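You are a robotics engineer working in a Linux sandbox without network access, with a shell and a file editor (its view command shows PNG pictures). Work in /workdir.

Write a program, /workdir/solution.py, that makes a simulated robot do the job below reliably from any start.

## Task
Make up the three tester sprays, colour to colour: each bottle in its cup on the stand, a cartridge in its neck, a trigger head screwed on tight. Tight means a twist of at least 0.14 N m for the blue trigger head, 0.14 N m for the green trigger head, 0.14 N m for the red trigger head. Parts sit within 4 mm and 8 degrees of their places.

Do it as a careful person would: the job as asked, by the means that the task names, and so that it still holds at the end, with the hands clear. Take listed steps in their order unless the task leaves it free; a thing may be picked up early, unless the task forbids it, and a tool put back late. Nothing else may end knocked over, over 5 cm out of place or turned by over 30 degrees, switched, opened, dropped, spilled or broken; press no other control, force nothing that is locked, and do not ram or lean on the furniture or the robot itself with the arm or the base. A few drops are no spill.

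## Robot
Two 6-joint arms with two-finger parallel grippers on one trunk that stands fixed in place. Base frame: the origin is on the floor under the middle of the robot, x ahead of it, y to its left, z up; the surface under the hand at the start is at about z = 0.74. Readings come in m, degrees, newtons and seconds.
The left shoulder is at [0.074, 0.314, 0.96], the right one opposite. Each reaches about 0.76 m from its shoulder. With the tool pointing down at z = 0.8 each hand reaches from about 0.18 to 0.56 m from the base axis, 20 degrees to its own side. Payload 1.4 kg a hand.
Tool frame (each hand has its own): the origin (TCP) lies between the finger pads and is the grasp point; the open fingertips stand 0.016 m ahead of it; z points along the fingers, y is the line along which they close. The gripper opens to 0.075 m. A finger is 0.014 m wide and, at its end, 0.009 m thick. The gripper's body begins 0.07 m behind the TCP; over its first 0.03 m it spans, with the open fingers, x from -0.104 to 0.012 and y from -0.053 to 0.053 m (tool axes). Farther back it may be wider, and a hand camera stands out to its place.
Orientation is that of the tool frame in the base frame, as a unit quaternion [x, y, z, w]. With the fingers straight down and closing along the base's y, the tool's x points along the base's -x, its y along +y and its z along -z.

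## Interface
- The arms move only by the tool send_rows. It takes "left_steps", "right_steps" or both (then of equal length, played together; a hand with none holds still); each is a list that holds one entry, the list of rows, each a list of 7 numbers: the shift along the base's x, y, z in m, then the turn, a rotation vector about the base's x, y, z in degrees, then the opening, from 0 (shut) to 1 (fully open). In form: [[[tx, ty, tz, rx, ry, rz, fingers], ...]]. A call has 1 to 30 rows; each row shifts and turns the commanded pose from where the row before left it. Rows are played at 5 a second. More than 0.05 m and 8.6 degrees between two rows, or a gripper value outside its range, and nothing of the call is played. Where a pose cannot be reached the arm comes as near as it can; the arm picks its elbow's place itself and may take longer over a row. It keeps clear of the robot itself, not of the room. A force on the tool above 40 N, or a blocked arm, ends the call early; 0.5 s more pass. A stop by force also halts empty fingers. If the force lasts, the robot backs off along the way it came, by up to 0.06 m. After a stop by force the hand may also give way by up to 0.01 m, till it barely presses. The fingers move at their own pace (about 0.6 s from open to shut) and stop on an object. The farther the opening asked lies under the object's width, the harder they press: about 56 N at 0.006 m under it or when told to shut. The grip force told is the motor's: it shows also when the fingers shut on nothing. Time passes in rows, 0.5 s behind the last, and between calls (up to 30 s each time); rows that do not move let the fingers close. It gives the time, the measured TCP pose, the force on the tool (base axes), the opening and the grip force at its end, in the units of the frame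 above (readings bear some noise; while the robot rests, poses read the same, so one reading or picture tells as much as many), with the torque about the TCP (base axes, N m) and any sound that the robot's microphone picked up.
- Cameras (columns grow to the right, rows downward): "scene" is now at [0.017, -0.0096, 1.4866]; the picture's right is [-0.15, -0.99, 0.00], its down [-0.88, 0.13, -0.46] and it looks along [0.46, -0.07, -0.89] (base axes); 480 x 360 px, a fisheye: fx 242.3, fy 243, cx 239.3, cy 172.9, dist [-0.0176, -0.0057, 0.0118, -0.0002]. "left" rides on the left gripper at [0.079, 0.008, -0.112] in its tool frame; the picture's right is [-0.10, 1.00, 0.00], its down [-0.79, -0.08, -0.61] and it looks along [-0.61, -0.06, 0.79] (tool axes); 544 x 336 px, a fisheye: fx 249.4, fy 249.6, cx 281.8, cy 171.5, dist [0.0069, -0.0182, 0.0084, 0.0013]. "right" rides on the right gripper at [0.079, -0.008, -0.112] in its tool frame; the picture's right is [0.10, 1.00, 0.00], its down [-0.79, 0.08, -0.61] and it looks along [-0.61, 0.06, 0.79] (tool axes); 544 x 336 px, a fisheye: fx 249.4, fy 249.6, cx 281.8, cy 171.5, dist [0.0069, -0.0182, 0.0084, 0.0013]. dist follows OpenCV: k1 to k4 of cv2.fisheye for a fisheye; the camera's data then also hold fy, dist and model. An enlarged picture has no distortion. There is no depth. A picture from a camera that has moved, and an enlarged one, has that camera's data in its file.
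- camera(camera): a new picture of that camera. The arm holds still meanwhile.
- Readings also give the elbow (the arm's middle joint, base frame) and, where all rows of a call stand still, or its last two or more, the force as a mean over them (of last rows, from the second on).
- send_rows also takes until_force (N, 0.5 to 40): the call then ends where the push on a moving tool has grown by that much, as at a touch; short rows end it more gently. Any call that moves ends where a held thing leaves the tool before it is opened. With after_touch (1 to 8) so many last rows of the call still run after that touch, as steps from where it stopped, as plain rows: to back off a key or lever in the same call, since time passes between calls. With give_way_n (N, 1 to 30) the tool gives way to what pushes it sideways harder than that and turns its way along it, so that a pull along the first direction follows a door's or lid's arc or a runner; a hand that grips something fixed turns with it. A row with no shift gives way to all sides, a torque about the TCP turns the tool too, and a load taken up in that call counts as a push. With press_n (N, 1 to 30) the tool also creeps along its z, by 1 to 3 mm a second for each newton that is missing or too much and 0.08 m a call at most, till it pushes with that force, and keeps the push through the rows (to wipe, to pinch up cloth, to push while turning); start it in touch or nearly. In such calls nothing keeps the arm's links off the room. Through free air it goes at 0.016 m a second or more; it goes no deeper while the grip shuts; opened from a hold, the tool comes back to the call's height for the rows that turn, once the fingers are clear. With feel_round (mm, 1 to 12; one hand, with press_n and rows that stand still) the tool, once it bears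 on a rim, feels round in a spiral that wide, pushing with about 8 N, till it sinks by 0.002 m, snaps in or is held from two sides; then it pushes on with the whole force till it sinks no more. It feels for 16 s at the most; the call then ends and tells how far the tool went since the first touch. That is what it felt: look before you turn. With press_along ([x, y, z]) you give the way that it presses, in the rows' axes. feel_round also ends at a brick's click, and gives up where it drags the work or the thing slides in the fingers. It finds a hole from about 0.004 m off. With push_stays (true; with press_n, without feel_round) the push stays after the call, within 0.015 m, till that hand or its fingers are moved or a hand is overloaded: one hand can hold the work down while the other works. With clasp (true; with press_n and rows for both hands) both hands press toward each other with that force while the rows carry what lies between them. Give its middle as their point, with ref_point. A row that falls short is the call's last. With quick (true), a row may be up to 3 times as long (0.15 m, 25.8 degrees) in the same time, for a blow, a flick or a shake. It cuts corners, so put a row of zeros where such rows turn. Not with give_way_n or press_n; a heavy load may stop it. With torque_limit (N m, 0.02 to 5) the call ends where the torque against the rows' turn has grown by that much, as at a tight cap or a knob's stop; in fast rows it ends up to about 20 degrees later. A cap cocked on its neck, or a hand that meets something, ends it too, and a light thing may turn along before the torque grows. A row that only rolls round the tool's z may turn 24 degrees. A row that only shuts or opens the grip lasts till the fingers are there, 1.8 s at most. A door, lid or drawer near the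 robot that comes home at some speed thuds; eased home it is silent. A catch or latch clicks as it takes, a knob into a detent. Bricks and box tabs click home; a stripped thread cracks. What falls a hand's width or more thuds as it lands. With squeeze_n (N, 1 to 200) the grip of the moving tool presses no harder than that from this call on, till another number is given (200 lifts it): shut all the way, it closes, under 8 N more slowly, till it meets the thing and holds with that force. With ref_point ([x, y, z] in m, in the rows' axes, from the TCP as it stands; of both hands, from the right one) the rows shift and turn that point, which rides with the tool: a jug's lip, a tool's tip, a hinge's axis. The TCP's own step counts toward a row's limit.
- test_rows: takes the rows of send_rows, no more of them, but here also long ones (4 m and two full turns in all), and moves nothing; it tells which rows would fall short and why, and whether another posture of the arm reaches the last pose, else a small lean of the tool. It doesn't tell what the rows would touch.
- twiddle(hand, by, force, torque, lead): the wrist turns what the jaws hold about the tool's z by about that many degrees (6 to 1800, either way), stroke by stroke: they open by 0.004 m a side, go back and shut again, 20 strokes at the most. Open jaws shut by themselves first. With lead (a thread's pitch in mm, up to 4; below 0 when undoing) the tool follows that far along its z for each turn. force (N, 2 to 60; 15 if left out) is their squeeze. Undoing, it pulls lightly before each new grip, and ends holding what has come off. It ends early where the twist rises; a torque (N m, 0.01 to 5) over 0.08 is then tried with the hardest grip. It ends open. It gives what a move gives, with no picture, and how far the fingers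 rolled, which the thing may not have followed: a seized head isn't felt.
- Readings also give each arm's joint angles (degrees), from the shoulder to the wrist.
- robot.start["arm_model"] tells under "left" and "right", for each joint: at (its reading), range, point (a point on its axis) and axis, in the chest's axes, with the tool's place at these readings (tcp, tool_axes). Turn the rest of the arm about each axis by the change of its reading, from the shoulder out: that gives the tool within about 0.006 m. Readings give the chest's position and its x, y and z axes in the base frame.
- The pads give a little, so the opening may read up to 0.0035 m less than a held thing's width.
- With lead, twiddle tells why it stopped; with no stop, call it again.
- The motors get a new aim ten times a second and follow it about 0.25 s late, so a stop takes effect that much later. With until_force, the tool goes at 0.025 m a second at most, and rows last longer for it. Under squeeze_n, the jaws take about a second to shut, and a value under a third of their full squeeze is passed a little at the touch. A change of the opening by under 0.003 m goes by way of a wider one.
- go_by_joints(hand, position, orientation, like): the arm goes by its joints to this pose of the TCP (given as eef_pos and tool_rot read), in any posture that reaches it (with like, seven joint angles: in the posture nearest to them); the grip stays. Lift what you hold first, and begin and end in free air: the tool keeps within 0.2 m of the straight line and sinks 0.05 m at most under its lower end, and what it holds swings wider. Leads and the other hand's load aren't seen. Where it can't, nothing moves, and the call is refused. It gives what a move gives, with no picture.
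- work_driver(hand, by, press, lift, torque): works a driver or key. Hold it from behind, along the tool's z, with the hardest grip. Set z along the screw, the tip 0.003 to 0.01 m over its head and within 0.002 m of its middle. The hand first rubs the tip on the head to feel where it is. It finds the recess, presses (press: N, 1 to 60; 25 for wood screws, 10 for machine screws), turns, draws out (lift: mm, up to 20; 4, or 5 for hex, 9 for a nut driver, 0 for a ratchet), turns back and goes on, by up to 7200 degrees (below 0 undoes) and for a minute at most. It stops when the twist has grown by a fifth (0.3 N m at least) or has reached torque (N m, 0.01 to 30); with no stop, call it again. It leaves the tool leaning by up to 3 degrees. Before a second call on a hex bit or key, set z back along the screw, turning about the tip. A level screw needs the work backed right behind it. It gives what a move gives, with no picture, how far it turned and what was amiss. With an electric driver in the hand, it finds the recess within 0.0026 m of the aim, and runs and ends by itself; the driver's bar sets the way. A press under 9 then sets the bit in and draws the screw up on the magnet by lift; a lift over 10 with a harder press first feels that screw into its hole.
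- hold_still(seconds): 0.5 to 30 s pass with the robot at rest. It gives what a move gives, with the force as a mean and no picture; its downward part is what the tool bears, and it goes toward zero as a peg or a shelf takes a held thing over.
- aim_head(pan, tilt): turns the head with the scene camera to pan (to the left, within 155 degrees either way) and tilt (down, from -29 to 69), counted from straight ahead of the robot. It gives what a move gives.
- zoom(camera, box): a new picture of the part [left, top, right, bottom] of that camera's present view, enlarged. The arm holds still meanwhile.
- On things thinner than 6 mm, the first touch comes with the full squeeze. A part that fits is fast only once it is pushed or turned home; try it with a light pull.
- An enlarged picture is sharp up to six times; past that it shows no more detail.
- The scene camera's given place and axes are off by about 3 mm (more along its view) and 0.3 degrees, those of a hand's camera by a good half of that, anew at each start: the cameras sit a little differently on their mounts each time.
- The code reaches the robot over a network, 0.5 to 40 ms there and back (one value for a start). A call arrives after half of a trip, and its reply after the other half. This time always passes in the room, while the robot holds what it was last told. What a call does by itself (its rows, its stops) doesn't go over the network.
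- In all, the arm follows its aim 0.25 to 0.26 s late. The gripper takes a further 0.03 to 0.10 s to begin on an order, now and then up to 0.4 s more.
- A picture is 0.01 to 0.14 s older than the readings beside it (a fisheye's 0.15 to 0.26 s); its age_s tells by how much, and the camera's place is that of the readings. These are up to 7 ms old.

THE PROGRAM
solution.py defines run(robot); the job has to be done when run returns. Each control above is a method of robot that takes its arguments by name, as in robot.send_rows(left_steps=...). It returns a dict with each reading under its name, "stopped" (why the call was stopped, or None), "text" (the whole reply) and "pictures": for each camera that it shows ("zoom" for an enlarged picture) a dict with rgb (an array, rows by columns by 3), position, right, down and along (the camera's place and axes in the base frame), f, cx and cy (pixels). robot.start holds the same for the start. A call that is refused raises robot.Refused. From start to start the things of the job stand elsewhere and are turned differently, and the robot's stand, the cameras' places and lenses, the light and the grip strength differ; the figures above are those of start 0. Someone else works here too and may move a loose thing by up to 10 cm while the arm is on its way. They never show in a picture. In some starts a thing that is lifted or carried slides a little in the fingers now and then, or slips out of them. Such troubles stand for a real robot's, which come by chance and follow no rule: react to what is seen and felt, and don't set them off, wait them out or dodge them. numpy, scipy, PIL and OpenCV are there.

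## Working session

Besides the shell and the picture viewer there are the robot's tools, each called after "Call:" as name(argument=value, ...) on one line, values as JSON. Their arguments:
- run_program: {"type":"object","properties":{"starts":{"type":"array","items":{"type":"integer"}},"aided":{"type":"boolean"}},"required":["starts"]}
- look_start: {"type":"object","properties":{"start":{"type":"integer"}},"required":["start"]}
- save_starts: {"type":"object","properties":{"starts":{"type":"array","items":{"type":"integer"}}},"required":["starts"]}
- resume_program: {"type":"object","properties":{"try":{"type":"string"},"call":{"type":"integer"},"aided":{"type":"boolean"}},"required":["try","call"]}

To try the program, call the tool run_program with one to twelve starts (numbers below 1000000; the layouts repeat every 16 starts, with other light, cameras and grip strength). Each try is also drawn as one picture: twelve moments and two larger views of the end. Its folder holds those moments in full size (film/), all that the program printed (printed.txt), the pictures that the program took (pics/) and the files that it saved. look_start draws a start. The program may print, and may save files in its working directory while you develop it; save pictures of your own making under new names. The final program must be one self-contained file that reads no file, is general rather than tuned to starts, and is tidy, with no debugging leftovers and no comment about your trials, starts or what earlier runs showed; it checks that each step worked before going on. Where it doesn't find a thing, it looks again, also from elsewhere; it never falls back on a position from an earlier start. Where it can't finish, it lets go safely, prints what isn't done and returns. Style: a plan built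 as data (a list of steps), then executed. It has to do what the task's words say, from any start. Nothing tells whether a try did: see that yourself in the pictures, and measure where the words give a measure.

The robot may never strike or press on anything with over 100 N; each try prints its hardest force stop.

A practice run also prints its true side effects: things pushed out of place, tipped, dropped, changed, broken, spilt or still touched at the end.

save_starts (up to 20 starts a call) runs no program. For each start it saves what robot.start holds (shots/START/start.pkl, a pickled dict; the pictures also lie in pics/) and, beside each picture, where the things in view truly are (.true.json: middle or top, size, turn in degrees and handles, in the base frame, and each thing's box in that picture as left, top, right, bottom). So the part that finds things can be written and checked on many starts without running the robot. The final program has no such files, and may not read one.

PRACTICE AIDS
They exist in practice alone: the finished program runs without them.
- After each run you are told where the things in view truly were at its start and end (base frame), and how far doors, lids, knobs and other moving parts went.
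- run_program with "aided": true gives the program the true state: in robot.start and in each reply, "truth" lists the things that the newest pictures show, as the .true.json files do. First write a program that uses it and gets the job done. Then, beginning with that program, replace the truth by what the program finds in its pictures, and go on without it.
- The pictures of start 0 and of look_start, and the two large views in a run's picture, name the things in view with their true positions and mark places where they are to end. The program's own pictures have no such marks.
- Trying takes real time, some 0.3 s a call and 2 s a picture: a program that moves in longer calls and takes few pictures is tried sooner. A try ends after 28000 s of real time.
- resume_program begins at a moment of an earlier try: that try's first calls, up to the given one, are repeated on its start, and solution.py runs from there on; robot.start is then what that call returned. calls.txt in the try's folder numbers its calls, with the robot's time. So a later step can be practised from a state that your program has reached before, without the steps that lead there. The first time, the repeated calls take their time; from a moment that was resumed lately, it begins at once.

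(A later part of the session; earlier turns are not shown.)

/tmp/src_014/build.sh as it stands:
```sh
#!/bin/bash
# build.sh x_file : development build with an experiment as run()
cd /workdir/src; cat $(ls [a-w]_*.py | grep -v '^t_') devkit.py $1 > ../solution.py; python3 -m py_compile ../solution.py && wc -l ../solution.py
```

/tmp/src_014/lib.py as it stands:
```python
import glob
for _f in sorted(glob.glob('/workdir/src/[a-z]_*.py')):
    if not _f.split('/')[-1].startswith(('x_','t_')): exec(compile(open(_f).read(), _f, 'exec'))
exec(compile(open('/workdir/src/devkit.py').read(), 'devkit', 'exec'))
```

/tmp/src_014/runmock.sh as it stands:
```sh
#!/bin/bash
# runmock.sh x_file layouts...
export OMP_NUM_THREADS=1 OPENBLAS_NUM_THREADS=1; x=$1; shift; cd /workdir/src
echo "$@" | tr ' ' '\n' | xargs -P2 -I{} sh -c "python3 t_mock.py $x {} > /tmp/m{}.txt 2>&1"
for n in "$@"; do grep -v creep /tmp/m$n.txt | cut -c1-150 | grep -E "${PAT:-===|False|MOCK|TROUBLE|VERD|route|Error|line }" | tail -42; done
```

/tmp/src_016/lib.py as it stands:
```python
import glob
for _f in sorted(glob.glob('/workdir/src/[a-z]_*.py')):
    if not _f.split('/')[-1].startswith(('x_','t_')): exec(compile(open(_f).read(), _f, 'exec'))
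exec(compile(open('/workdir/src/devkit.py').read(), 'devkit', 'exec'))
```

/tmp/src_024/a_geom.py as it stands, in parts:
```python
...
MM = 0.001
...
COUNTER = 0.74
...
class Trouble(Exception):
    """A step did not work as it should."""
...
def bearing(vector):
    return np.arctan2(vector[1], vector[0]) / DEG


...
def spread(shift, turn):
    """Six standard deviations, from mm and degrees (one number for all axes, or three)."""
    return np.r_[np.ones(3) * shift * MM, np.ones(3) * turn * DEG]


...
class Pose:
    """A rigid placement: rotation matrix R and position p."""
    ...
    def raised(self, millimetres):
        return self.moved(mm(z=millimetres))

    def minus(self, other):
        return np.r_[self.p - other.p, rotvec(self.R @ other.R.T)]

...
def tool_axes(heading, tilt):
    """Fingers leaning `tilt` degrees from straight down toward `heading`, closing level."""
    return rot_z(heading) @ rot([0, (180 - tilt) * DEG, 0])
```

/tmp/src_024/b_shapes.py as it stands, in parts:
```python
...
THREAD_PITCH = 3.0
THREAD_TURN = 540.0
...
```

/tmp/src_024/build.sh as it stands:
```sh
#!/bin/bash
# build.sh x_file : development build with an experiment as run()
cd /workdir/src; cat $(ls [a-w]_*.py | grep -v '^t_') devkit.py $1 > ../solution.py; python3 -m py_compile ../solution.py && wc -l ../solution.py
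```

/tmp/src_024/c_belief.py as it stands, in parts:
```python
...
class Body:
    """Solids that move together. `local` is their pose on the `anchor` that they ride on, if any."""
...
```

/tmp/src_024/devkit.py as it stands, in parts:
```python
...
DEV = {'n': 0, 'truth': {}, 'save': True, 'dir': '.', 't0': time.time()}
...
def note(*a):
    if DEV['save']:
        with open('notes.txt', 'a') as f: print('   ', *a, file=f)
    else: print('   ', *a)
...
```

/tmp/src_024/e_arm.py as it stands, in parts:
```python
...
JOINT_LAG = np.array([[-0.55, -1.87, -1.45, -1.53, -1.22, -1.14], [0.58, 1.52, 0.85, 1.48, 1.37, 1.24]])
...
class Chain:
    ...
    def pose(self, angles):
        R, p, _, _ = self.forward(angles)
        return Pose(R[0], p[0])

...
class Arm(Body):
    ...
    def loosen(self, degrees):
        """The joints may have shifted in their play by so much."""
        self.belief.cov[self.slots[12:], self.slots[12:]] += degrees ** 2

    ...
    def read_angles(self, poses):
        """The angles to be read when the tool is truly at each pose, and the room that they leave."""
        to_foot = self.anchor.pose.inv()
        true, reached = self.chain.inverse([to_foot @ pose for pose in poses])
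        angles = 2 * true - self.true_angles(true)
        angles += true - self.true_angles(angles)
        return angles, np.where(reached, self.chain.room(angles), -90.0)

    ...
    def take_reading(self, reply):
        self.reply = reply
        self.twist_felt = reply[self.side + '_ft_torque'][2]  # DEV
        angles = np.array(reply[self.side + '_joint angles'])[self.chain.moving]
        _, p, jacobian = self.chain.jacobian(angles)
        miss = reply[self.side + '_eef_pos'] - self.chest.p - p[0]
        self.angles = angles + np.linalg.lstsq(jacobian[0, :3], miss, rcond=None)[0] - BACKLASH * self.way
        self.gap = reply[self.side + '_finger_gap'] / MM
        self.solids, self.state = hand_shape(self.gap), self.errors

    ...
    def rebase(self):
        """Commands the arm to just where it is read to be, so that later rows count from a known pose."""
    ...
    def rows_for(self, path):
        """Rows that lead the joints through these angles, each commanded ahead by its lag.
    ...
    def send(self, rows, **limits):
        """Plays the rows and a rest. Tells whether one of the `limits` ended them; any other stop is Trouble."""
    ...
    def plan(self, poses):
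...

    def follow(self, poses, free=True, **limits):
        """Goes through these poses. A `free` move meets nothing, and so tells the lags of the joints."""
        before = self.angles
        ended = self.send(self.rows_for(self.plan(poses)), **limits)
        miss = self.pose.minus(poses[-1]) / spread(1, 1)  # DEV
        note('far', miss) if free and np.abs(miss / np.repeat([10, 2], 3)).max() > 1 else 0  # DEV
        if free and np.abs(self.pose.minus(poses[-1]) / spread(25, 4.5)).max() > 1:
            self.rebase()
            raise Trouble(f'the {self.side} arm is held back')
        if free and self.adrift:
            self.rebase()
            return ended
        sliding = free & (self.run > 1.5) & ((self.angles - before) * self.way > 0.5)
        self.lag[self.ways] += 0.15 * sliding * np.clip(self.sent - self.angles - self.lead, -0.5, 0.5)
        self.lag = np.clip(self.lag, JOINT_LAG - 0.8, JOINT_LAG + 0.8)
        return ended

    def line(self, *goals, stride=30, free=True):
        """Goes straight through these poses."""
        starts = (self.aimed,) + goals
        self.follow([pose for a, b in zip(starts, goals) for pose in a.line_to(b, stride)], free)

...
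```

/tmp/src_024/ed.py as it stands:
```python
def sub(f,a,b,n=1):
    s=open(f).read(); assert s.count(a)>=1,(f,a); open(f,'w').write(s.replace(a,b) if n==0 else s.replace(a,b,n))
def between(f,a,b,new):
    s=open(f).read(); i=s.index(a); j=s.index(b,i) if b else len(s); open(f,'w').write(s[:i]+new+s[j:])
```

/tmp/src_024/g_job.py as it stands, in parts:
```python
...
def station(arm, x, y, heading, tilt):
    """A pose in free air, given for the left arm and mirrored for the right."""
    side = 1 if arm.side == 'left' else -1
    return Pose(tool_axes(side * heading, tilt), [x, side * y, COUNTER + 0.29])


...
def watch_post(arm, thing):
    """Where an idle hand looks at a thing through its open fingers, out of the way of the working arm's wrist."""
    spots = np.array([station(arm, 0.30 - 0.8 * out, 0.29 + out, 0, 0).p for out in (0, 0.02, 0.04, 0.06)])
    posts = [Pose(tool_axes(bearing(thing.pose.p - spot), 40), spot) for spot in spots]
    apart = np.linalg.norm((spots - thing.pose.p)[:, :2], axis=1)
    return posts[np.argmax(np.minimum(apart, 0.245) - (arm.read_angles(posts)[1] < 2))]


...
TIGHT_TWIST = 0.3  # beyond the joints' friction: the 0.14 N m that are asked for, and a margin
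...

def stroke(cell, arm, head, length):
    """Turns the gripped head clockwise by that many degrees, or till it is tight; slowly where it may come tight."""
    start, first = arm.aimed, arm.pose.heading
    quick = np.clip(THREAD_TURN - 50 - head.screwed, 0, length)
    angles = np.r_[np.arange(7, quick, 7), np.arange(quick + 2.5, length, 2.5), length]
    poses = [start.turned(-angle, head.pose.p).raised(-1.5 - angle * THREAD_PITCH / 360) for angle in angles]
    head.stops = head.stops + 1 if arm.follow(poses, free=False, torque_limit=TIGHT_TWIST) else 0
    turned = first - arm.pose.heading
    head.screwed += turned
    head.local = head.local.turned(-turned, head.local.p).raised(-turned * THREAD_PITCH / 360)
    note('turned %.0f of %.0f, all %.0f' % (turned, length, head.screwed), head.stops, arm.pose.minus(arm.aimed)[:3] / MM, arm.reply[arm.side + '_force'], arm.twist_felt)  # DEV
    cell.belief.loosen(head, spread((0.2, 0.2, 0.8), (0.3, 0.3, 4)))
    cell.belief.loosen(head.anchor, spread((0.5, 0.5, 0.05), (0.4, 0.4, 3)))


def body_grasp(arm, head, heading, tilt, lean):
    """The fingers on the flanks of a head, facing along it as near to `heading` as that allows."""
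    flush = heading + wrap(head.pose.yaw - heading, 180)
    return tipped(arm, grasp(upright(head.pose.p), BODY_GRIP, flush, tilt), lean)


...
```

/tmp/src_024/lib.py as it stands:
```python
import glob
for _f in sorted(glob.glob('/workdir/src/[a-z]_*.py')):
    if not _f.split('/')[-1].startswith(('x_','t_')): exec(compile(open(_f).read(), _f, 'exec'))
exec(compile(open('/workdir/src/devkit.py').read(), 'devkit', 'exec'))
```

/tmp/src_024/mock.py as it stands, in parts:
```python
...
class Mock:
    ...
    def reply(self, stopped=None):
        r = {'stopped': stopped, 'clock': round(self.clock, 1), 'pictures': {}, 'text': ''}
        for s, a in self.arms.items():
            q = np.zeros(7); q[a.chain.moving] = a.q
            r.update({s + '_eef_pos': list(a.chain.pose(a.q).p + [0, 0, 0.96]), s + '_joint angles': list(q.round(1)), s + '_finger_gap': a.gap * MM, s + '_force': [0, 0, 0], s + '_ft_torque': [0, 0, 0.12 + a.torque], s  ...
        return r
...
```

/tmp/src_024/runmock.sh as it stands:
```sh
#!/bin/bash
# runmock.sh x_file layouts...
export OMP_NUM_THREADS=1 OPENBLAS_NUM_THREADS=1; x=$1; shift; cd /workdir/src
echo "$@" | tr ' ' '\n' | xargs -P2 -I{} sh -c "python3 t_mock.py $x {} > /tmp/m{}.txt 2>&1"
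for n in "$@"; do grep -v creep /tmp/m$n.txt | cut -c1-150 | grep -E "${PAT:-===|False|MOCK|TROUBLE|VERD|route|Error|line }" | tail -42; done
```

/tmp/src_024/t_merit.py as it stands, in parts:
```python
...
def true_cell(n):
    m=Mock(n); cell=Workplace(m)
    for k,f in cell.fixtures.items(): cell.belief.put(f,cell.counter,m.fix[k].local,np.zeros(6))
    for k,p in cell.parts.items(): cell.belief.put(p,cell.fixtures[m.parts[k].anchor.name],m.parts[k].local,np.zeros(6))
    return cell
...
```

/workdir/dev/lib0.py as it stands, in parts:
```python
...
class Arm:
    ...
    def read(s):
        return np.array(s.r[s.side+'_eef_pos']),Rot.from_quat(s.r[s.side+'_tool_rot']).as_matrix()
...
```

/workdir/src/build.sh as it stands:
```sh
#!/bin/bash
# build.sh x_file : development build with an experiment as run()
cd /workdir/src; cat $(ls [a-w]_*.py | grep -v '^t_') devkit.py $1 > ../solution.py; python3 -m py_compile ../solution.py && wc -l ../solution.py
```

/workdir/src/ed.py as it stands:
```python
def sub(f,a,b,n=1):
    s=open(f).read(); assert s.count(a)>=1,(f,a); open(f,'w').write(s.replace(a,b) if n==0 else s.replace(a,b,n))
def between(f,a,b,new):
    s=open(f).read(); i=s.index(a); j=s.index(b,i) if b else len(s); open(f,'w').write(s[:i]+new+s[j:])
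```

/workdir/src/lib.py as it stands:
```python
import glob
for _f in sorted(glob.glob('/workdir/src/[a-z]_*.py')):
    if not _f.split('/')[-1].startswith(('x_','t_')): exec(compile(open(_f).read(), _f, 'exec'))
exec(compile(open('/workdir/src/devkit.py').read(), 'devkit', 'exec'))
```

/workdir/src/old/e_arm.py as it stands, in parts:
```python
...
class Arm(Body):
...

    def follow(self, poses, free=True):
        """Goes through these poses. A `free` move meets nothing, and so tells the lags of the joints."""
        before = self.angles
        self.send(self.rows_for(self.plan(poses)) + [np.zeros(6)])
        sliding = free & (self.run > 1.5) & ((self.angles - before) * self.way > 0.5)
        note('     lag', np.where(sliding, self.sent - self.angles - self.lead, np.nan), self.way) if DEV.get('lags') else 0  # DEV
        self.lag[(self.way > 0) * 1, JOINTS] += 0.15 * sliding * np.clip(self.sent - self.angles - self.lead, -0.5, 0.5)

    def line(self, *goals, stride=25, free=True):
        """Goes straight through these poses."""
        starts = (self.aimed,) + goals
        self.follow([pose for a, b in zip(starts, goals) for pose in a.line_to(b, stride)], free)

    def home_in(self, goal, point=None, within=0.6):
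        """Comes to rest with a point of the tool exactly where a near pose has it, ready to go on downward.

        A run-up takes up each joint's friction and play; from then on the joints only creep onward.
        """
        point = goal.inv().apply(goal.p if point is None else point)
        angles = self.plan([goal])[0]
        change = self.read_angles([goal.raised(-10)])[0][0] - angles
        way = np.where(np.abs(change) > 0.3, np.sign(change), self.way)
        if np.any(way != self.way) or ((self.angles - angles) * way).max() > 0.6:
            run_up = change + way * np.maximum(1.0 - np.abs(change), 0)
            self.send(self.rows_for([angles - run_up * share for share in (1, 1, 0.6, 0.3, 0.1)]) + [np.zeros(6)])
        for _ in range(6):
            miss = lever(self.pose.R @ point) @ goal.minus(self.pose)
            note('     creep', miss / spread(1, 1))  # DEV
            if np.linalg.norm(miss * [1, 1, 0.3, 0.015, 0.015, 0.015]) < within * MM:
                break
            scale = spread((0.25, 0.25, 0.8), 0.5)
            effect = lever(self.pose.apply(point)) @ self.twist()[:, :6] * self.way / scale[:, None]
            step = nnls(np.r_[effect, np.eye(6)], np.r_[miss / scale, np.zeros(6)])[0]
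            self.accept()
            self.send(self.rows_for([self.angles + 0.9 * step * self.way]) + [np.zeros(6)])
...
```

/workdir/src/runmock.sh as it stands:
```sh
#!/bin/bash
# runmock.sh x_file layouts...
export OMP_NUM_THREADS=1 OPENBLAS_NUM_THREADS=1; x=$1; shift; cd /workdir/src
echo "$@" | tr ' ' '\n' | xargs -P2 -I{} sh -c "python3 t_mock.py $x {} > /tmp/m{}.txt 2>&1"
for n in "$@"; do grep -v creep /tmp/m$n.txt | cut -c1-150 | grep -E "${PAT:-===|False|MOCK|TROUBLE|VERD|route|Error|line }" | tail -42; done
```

```bash
cd /workdir/src && python3 - <<'EOF'
from ed import *
sub('e_arm.py','''        self.twist_felt = reply[self.side + '_ft_torque'][2]  # DEV
''','''        self.torque = reply[self.side + '_ft_torque'][2]
''')
between('e_arm.py','    def follow(self, poses','    def line(self','''    def follow(self, poses, free=True):
        """Goes through these poses. A `free` move meets nothing, and so tells the lags of the joints."""
        before = self.angles
        self.send(self.rows_for(self.plan(poses)))
        miss = self.pose.minus(poses[-1]) / spread(1, 1)  # DEV
        note('far', miss) if free and np.abs(miss / np.repeat([10, 2], 3)).max() > 1 else 0  # DEV
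        if free and np.abs(self.pose.minus(poses[-1]) / spread(25, 4.5)).max() > 1:
            self.rebase()
            raise Trouble(f'the {self.side} arm is held back')
        if free and self.adrift:
            self.rebase()
        elif free:
            sliding = (self.run > 1.5) & ((self.angles - before) * self.way > 0.5)
            self.lag[self.ways] += 0.15 * sliding * np.clip(self.sent - self.angles - self.lead, -0.5, 0.5)
            self.lag = np.clip(self.lag, JOINT_LAG - 0.8, JOINT_LAG + 0.8)

    def wind(self, poses, torque):
        """Turns clockwise through a few poses, and tells whether the hand met that torque on the way.

        Rows that take up lag turn about other axes, and go ahead so that the robot's stop watches the upright one.
        """
        rows = self.rows_for(self.plan(poses))
        while rows and -rows[0][5] < 0.95 * np.linalg.norm(rows[0][3:]):
            self.send([rows.pop(0)])
        if self.send(rows, torque_limit=torque):
            return True
        if self.torque < 2 * torque:
            return False
        note('OWN STOP', self.torque)  # DEV
        self.aim = self.turning = self.angles
        self.send(self.rows_for([self.angles]))
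        return True

''')
between('g_job.py','def stroke(cell','def body_grasp','''def stroke(cell, arm, head, length):
    """Turns the gripped head clockwise by that many degrees, or till it is tight; slowly where it may come tight."""
    start, first = arm.aimed, arm.pose.heading
    quick = np.clip(THREAD_TURN - 50 - head.screwed, 0, length)
    angles = np.r_[np.arange(7, quick, 7), np.arange(quick + 2.5, length, 2.5), length]
    poses = [start.turned(-angle, head.pose.p).raised(-1.5 - angle * THREAD_PITCH / 360) for angle in angles]
    try:
        stopped = any(arm.wind(poses[k:k + 5], TIGHT_TWIST) for k in range(0, len(poses), 5))
        head.stops = head.stops + 1 if stopped else 0
    finally:
        turned = first - arm.pose.heading
        head.screwed += turned
        head.local = head.local.turned(-turned, head.local.p).raised(-turned * THREAD_PITCH / 360)
        note('turned %.0f of %.0f, all %.0f' % (turned, length, head.screwed), head.stops, arm.pose.minus(arm.aimed)[:3] / MM, arm.reply[arm.side + '_force'], arm.torque)  # DEV
        cell.belief.loosen(head, spread((0.2, 0.2, 0.8), (0.3, 0.3, 4)))
        cell.belief.loosen(head.anchor, spread((0.5, 0.5, 0.05), (0.4, 0.4, 3)))


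''')
EOF
grep -n "follow(" *.py | grep -v "^t_\|^x_"
cat > t_post.py <<'EOF'
exec(open('/workdir/src/t_merit.py').read().split("if __name__")[0])
cell=true_cell(0); arm=cell.arms['left']
ys=np.arange(0.26,-0.27,-0.04)
print('     ',' '.join('%9.2f'%y for y in ys))
for x in np.arange(0.24,0.68,0.04):
    out=[]
    for y in ys:
        b=Body('b',local=Pose(p=[x,y,COUNTER])); p=watch_post(arm,b); r=arm.read_angles([p])[1][0]
        out.append('%3.0f/%3.0f/%d'%(r,p.heading-bearing(b.pose.p-p.p),round((abs(p.p[1])-0.29)/0.02)))
    print('%.2f '%x,' '.join('%9s'%o for o in out))
EOF
python3 t_post.py
```

```text
e_arm.py:227:    def follow(self, poses, free=True):
e_arm.py:263:        self.follow([pose for a, b in zip(starts, goals) for pose in a.line_to(b, stride)], free)
g_job.py:105:        arm.follow(way, free=False)
           0.26      0.22      0.18      0.14      0.10      0.06      0.02     -0.02     -0.06     -0.10     -0.14     -0.18     -0.22     -0.26
0.24  -22/  0/3 -21/  0/3 -21/  0/3 -21/  0/3 -20/ -0/3 -17/  0/1 -16/  0/0 -15/  0/0 -14/  0/0 -14/  0/0 -13/  0/0 -13/  0/0 -12/  0/0 -12/  0/0
0.28  -11/  0/3 -14/  0/3 -15/  0/3 -16/  0/3 -17/  0/3 -13/  0/1 -11/  0/0 -10/  0/0 -10/  0/0 -10/  0/0 -10/  0/0 -10/  0/0 -10/  0/0  -9/  0/0
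0.32    7/  0/2   2/ -0/1  -9/  0/3 -11/  0/3 -12/  0/3  -7/  0/1  -5/  0/0  -6/  0/0  -6/  0/0  -6/ -0/0  -6/  0/0  -6/  0/0  -7/  0/0  -7/  0/0
0.36   10/  0/3   3/  0/3   3/  0/2   4/  0/1   5/  0/0   2/  0/0   1/  0/0  -0/  0/0  -1/  0/0  -2/  0/0  -3/ -0/0  -3/ -0/0  -3/ -0/0  -4/  0/0
0.40   12/  0/3   9/  0/3   4/  0/3   6/  0/2   2/  0/2   9/  0/0   7/  0/0   5/  0/0   3/ -0/0   2/  0/0   1/  0/0   0/ -0/0  -0/  0/0  -1/  0/0
0.44   10/  0/3  13/  0/3   8/  0/3  11/  0/2  13/  0/1  15/  0/0  12/  0/0  10/  0/0   8/  0/0   6/  0/0   5/  0/0   4/  0/0   3/  0/0   2/  0/0
0.48    8/ -0/3  11/  0/3  13/  0/2  16/ -0/1  19/  0/0  20/  0/0  17/  0/0  14/ -0/0  12/  0/0  10/  0/0   9/  0/0   7/  0/0   6/  0/0   5/  0/0
0.52    6/  0/2   8/  0/1  12/  0/0  14/  0/0  17/  0/0  19/  0/0  21/  0/0  18/  0/0  16/  0/0  14/  0/0  12/  0/0  10/  0/0   9/  0/0   8/  0/0
0.56    9/ -0/0  10/  0/0  11/ -0/0  13/  0/0  15/ -0/0  17/  0/0  19/  0/0  21/  0/0  19/  0/0  17/  0/0  15/  0/0  13/  0/0  12/  0/0  11/  0/0
0.60    9/ -0/0   9/  0/0  10/  0/0  12/  0/0  14/ -0/0  16/ -0/0  17/  0/0  19/  0/0  21/  0/0  20/ -0/0  18/  0/0  16/  0/0  14/  0/0  13/  0/0
0.64    9/  0/0   9/  0/0  10/  0/0  11/  0/0  13/  0/0  14/  0/0  16/  0/0  18/ -0/0  19/  0/0  20/  0/0  20/  0/0  18/  0/0  17/  0/0  15/  0/0
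0.68    9/  0/0   9/ -0/0  10/ -0/0  11/  0/0  12/  0/0  13/  0/0  15/  0/0  16/  0/0  18/  0/0  19/  0/0  20/  0/0  20/ -0/0  19/  0/0  17/  0/0
```

```bash
cd /workdir/src && cat > t_post2.py <<'EOF'
exec(open('/workdir/src/t_merit.py').read().split("if __name__")[0])
cell=true_cell(0); arm=cell.arms['left']
for spot in ((0.30,0.29),(0.252,0.35),(0.24,0.29),(0.36,0.29)):
  print(spot)
  for tilt in (40,30,20,10):
    print(tilt,arm.read_angles([station(arm,*spot,h,tilt) for h in range(20,-131,-10)])[1].round())
EOF
python3 t_post2.py
```

```text
(0.3, 0.29)
40 [ 12.  10.   9.   9.  10.  13.  17.  21.  14.   6.  -1.  -8. -14. -20. -24. -28.]
30 [ 20.  19.  18.  18.  19.  21.  21.  17.  12.   7.   2.  -4.  -9. -13. -17. -21.]
20 [ 17.  19.  19.  19.  18.  17.  15.  12.   9.   6.   3.  -1.  -4.  -7. -10. -14.]
10 [ 9. 10. 10. 10. 10.  9.  8.  7.  6.  4.  2.  1. -1. -3. -4. -7.]
(0.252, 0.35)
40 [ -0.  -0.   1.   3.   7.  12.  10.   3.  -4. -10. -15. -19. -23. -28. -90. -90.]
30 [  9.   9.  10.  11.  13.  14.  10.   5.  -0.  -5.  -9. -13. -17. -20. -28. -90.]
20 [ 16.  16.  15.  14.  12.  10.   8.   5.   1.  -2.  -5.  -8. -11. -13. -21. -90.]
10 [  8.   8.   8.   8.   7.   6.   4.   3.   1.  -0.  -2.  -4.  -6.  -7. -14. -24.]
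(0.24, 0.29)
40 [ -1.  -3.  -4.  -4.  -2.   1.   5.  10.   5.  -2.  -8. -13. -17. -21. -24. -90.]
30 [  7.   6.   5.   5.   6.   8.  10.  11.   6.   2.  -3.  -7. -11. -15. -18. -23.]
20 [ 13.  14.  14.  14.  13.  12.  10.   8.   5.   2.  -1.  -4.  -7. -10. -12. -14.]
10 [ 6.  7.  7.  7.  7.  6.  5.  4.  3.  2. -0. -2. -4. -5. -7. -9.]
(0.36, 0.29)
40 [ 24.  23.  22.  22.  24.  26.  29.  27.  19.  10.   1.  -7. -15. -22. -28. -90.]
30 [ 30.  31.  31.  31.  31.  28.  25.  20.  15.   9.   3.  -3.  -9. -14. -19. -23.]
20 [ 19.  21.  21.  21.  20.  18.  16.  14.  10.   7.   3.  -1.  -5.  -8. -12. -14.]
10 [ 9. 10. 10. 10.  9.  9.  8.  7.  5.  4.  2.  0. -1. -3. -5. -8.]
```

```bash
cd /workdir/src && python3 - <<'EOF'
from ed import *
between('g_job.py','def watch_post','def grasp','''def watch_post(arm, thing):
    """Where an idle hand looks at a thing through its open fingers, out of the way of the working arm's wrist."""
    posts, worth = [], []
    for out, tilt, askance in itertools.product((0, 0.02, 0.04, 0.06), (40, 30), range(0, 60, 10)):
        spot = station(arm, 0.30 - 0.8 * out, 0.29 + out, 0, 0).p
        sight = thing.pose.p - spot
        posts.append(Pose(tool_axes(bearing(sight) + askance * np.sign(spot[1]), tilt), spot))
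        worth.append(min(np.linalg.norm(sight[:2]) / MM, 245) - 1.5 * askance + 0.5 * tilt)
    return posts[np.argmax(worth + 100 * np.minimum(arm.read_angles(posts)[1], 2))]


''')
EOF
sed -i "s|out.append('%3.0f/%3.0f/%d'%(r,p.heading-bearing(b.pose.p-p.p),round((abs(p.p\[1\])-0.29)/0.02)))|out.append('%2.0f/%2.0f/%d/%.0f'%(r,abs(p.heading-bearing(b.pose.p-p.p)),round((abs(p.p[1])-0.29)/0.02),(180-p.lean)/10))|" t_post.py; time python3 t_post.py
```

```text
           0.26      0.22      0.18      0.14      0.10      0.06      0.02     -0.02     -0.06     -0.10     -0.14     -0.18     -0.22     -0.26
0.24   5/50/3/4  2/40/3/3  3/40/3/3  3/40/3/3  4/40/3/3  3/30/1/3  5/30/0/4  6/30/0/4  7/30/0/4  2/20/0/3  3/20/0/3  3/20/0/3  3/20/0/3  4/20/0/3
0.28   4/20/3/3  5/30/3/4  3/30/3/4  4/30/3/3  3/30/3/3  3/20/1/3  3/20/0/4  4/20/0/4  4/20/0/4  4/20/0/4  4/20/0/4  5/20/0/4  5/20/0/4  5/20/0/4
0.32   3/ 0/3/3  4/10/3/3  4/20/3/4  4/20/3/3  3/20/3/3  2/10/1/3  2/10/0/4  4/10/0/3  3/10/0/3  3/10/0/3  3/10/0/3  3/10/0/3  3/10/0/3  3/10/0/3
0.36  10/ 0/3/4  3/ 0/3/4  5/10/3/4  3/10/3/3  4/10/2/4  2/ 0/0/4  3/ 0/0/3  2/ 0/0/3  6/10/0/4  5/10/0/4  5/10/0/4  4/10/0/4  4/10/0/4  4/10/0/4
0.40  12/ 0/3/4  9/ 0/3/4  4/ 0/3/4  2/ 0/3/3  2/ 0/2/4  9/ 0/0/4  7/ 0/0/4  5/ 0/0/4  3/ 0/0/4  2/ 0/0/4  3/ 0/0/3  3/ 0/0/3  2/ 0/0/3  7/10/0/4
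0.44  10/ 0/3/4 13/ 0/3/4  8/ 0/3/4 11/ 0/2/4 13/ 0/1/4 15/ 0/0/4 12/ 0/0/4 10/ 0/0/4  8/ 0/0/4  6/ 0/0/4  5/ 0/0/4  4/ 0/0/4  3/ 0/0/4  2/ 0/0/4
0.48   8/ 0/3/4 11/ 0/3/4 13/ 0/2/4 16/ 0/1/4 19/ 0/0/4 20/ 0/0/4 17/ 0/0/4 14/ 0/0/4 12/ 0/0/4 10/ 0/0/4  9/ 0/0/4  7/ 0/0/4  6/ 0/0/4  5/ 0/0/4
0.52   6/ 0/2/4  8/ 0/1/4 12/ 0/0/4 14/ 0/0/4 17/ 0/0/4 19/ 0/0/4 21/ 0/0/4 18/ 0/0/4 16/ 0/0/4 14/ 0/0/4 12/ 0/0/4 10/ 0/0/4  9/ 0/0/4  8/ 0/0/4
0.56   9/ 0/0/4 10/ 0/0/4 11/ 0/0/4 13/ 0/0/4 15/ 0/0/4 17/ 0/0/4 19/ 0/0/4 21/ 0/0/4 19/ 0/0/4 17/ 0/0/4 15/ 0/0/4 13/ 0/0/4 12/ 0/0/4 11/ 0/0/4
0.60   9/ 0/0/4  9/ 0/0/4 10/ 0/0/4 12/ 0/0/4 14/ 0/0/4 16/ 0/0/4 17/ 0/0/4 19/ 0/0/4 21/ 0/0/4 20/ 0/0/4 18/ 0/0/4 16/ 0/0/4 14/ 0/0/4 13/ 0/0/4
0.64   9/ 0/0/4  9/ 0/0/4 10/ 0/0/4 11/ 0/0/4 13/ 0/0/4 14/ 0/0/4 16/ 0/0/4 18/ 0/0/4 19/ 0/0/4 20/ 0/0/4 20/ 0/0/4 18/ 0/0/4 17/ 0/0/4 15/ 0/0/4
0.68   9/ 0/0/4  9/ 0/0/4 10/ 0/0/4 11/ 0/0/4 12/ 0/0/4 13/ 0/0/4 15/ 0/0/4 16/ 0/0/4 18/ 0/0/4 19/ 0/0/4 20/ 0/0/4 20/ 0/0/4 19/ 0/0/4 17/ 0/0/4
real	0m2.997s
user	0m3.062s
sys	0m0.117s
```

```bash
cd /workdir/src && ./build.sh x_7.py && PAT='===|False|MOCK|TROUBLE|VERD|Error|line |turned|OWN' timeout 570 ./runmock.sh x_7.py 9 2
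```

```text
1848 ../solution.py
=== layout 9
    turned 60 of 60, all 60 0 [-0.36 -0.42 -5.17] [0, 0, 0] 0.12
    turned 120 of 120, all 180 0 [ 0.26 -0.07  1.38] [0, 0, 0] 0.12
    turned 180 of 180, all 360 0 [ 0.25 -0.09  1.24] [0, 0, 0] 0.12
    turned 180 of 180, all 540 0 [ 0.25 -0.12  1.13] [0, 0, 0] 0.3315970117623158
    turned 3 of 160, all 542 1 [0. 0. 0.] [0, 0, 0] 0.6285648014652295
    turned 95 of 95, all 95 0 [-0.18 -0.   -2.8 ] [0, 0, 0] 0.12
    turned 120 of 120, all 215 0 [-0.13 -0.14  2.05] [0, 0, 0] 0.12
    turned 180 of 180, all 395 0 [-0.1  -0.16  1.78] [0, 0, 0] 0.12
    turned 148 of 180, all 543 1 [0. 0. 0.] [0, 0, 0] 0.5122001746382492
    turned 85 of 85, all 85 0 [ 0.02 -0.08  0.91] [0, 0, 0] 0.12
    turned 170 of 170, all 255 0 [0.12 0.2  2.65] [0, 0, 0] 0.12
    turned 180 of 180, all 435 0 [0.1  0.17 2.3 ] [0, 0, 0] 0.12
    turned 108 of 160, all 543 1 [0. 0. 0.] [0, 0, 0] 0.6182179670980139
VERDICT ok clock 529 calls 279 pics 100
=== layout 2
    turned 70 of 70, all 70 0 [-0.1  -0.29 -5.93] [0, 0, 0] 0.12
    turned 130 of 130, all 200 0 [ 0.27 -0.2   2.17] [0, 0, 0] 0.12
    turned 180 of 180, all 380 0 [ 0.26 -0.18  1.9 ] [0, 0, 0] 0.12
    turned 163 of 180, all 543 1 [0. 0. 0.] [0, 0, 0] 0.6141257449420072
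    turned 95 of 95, all 95 0 [-0.07 -0.24 -3.77] [0, 0, 0] 0.12
   MOCK hand touches green head right -3 at 313
    turned 70 of 70, all 165 0 [ 0.02  0.12 -1.26] [0, 0, 0] 0.12
    turned 100 of 100, all 265 0 [ 0.08 -0.14 -3.41] [0, 0, 0] 0.12
    turned 80 of 80, all 345 0 [ 0.02  0.14 -1.28] [0, 0, 0] 0.12
    turned 100 of 100, all 445 0 [ 0.04 -0.13 -3.17] [0, 0, 0] 0.12
    turned 80 of 80, all 525 0 [ 0.01  0.14 -1.29] [0, 0, 0] 0.2146557028694001
    turned 17 of 80, all 542 1 [0. 0. 0.] [0, 0, 0] 0.6639786128233293
    turned 115 of 115, all 115 0 [-0.24 -0.04 -2.05] [0, 0, 0] 0.12
    turned 175 of 175, all 290 0 [-0.02 -0.07 -1.89] [0, 0, 0] 0.12
    turned 60 of 60, all 350 0 [ 0.08  0.24 -2.75] [0, 0, 0] 0.12
    turned 160 of 160, all 510 0 [ 0.08 -0.05  1.95] [0, 0, 0] 0.12
    turned 33 of 155, all 543 1 [0. 0. 0.] [0, 0, 0] 0.6400564753983339
VERDICT ok clock 553 calls 295 pics 103
```

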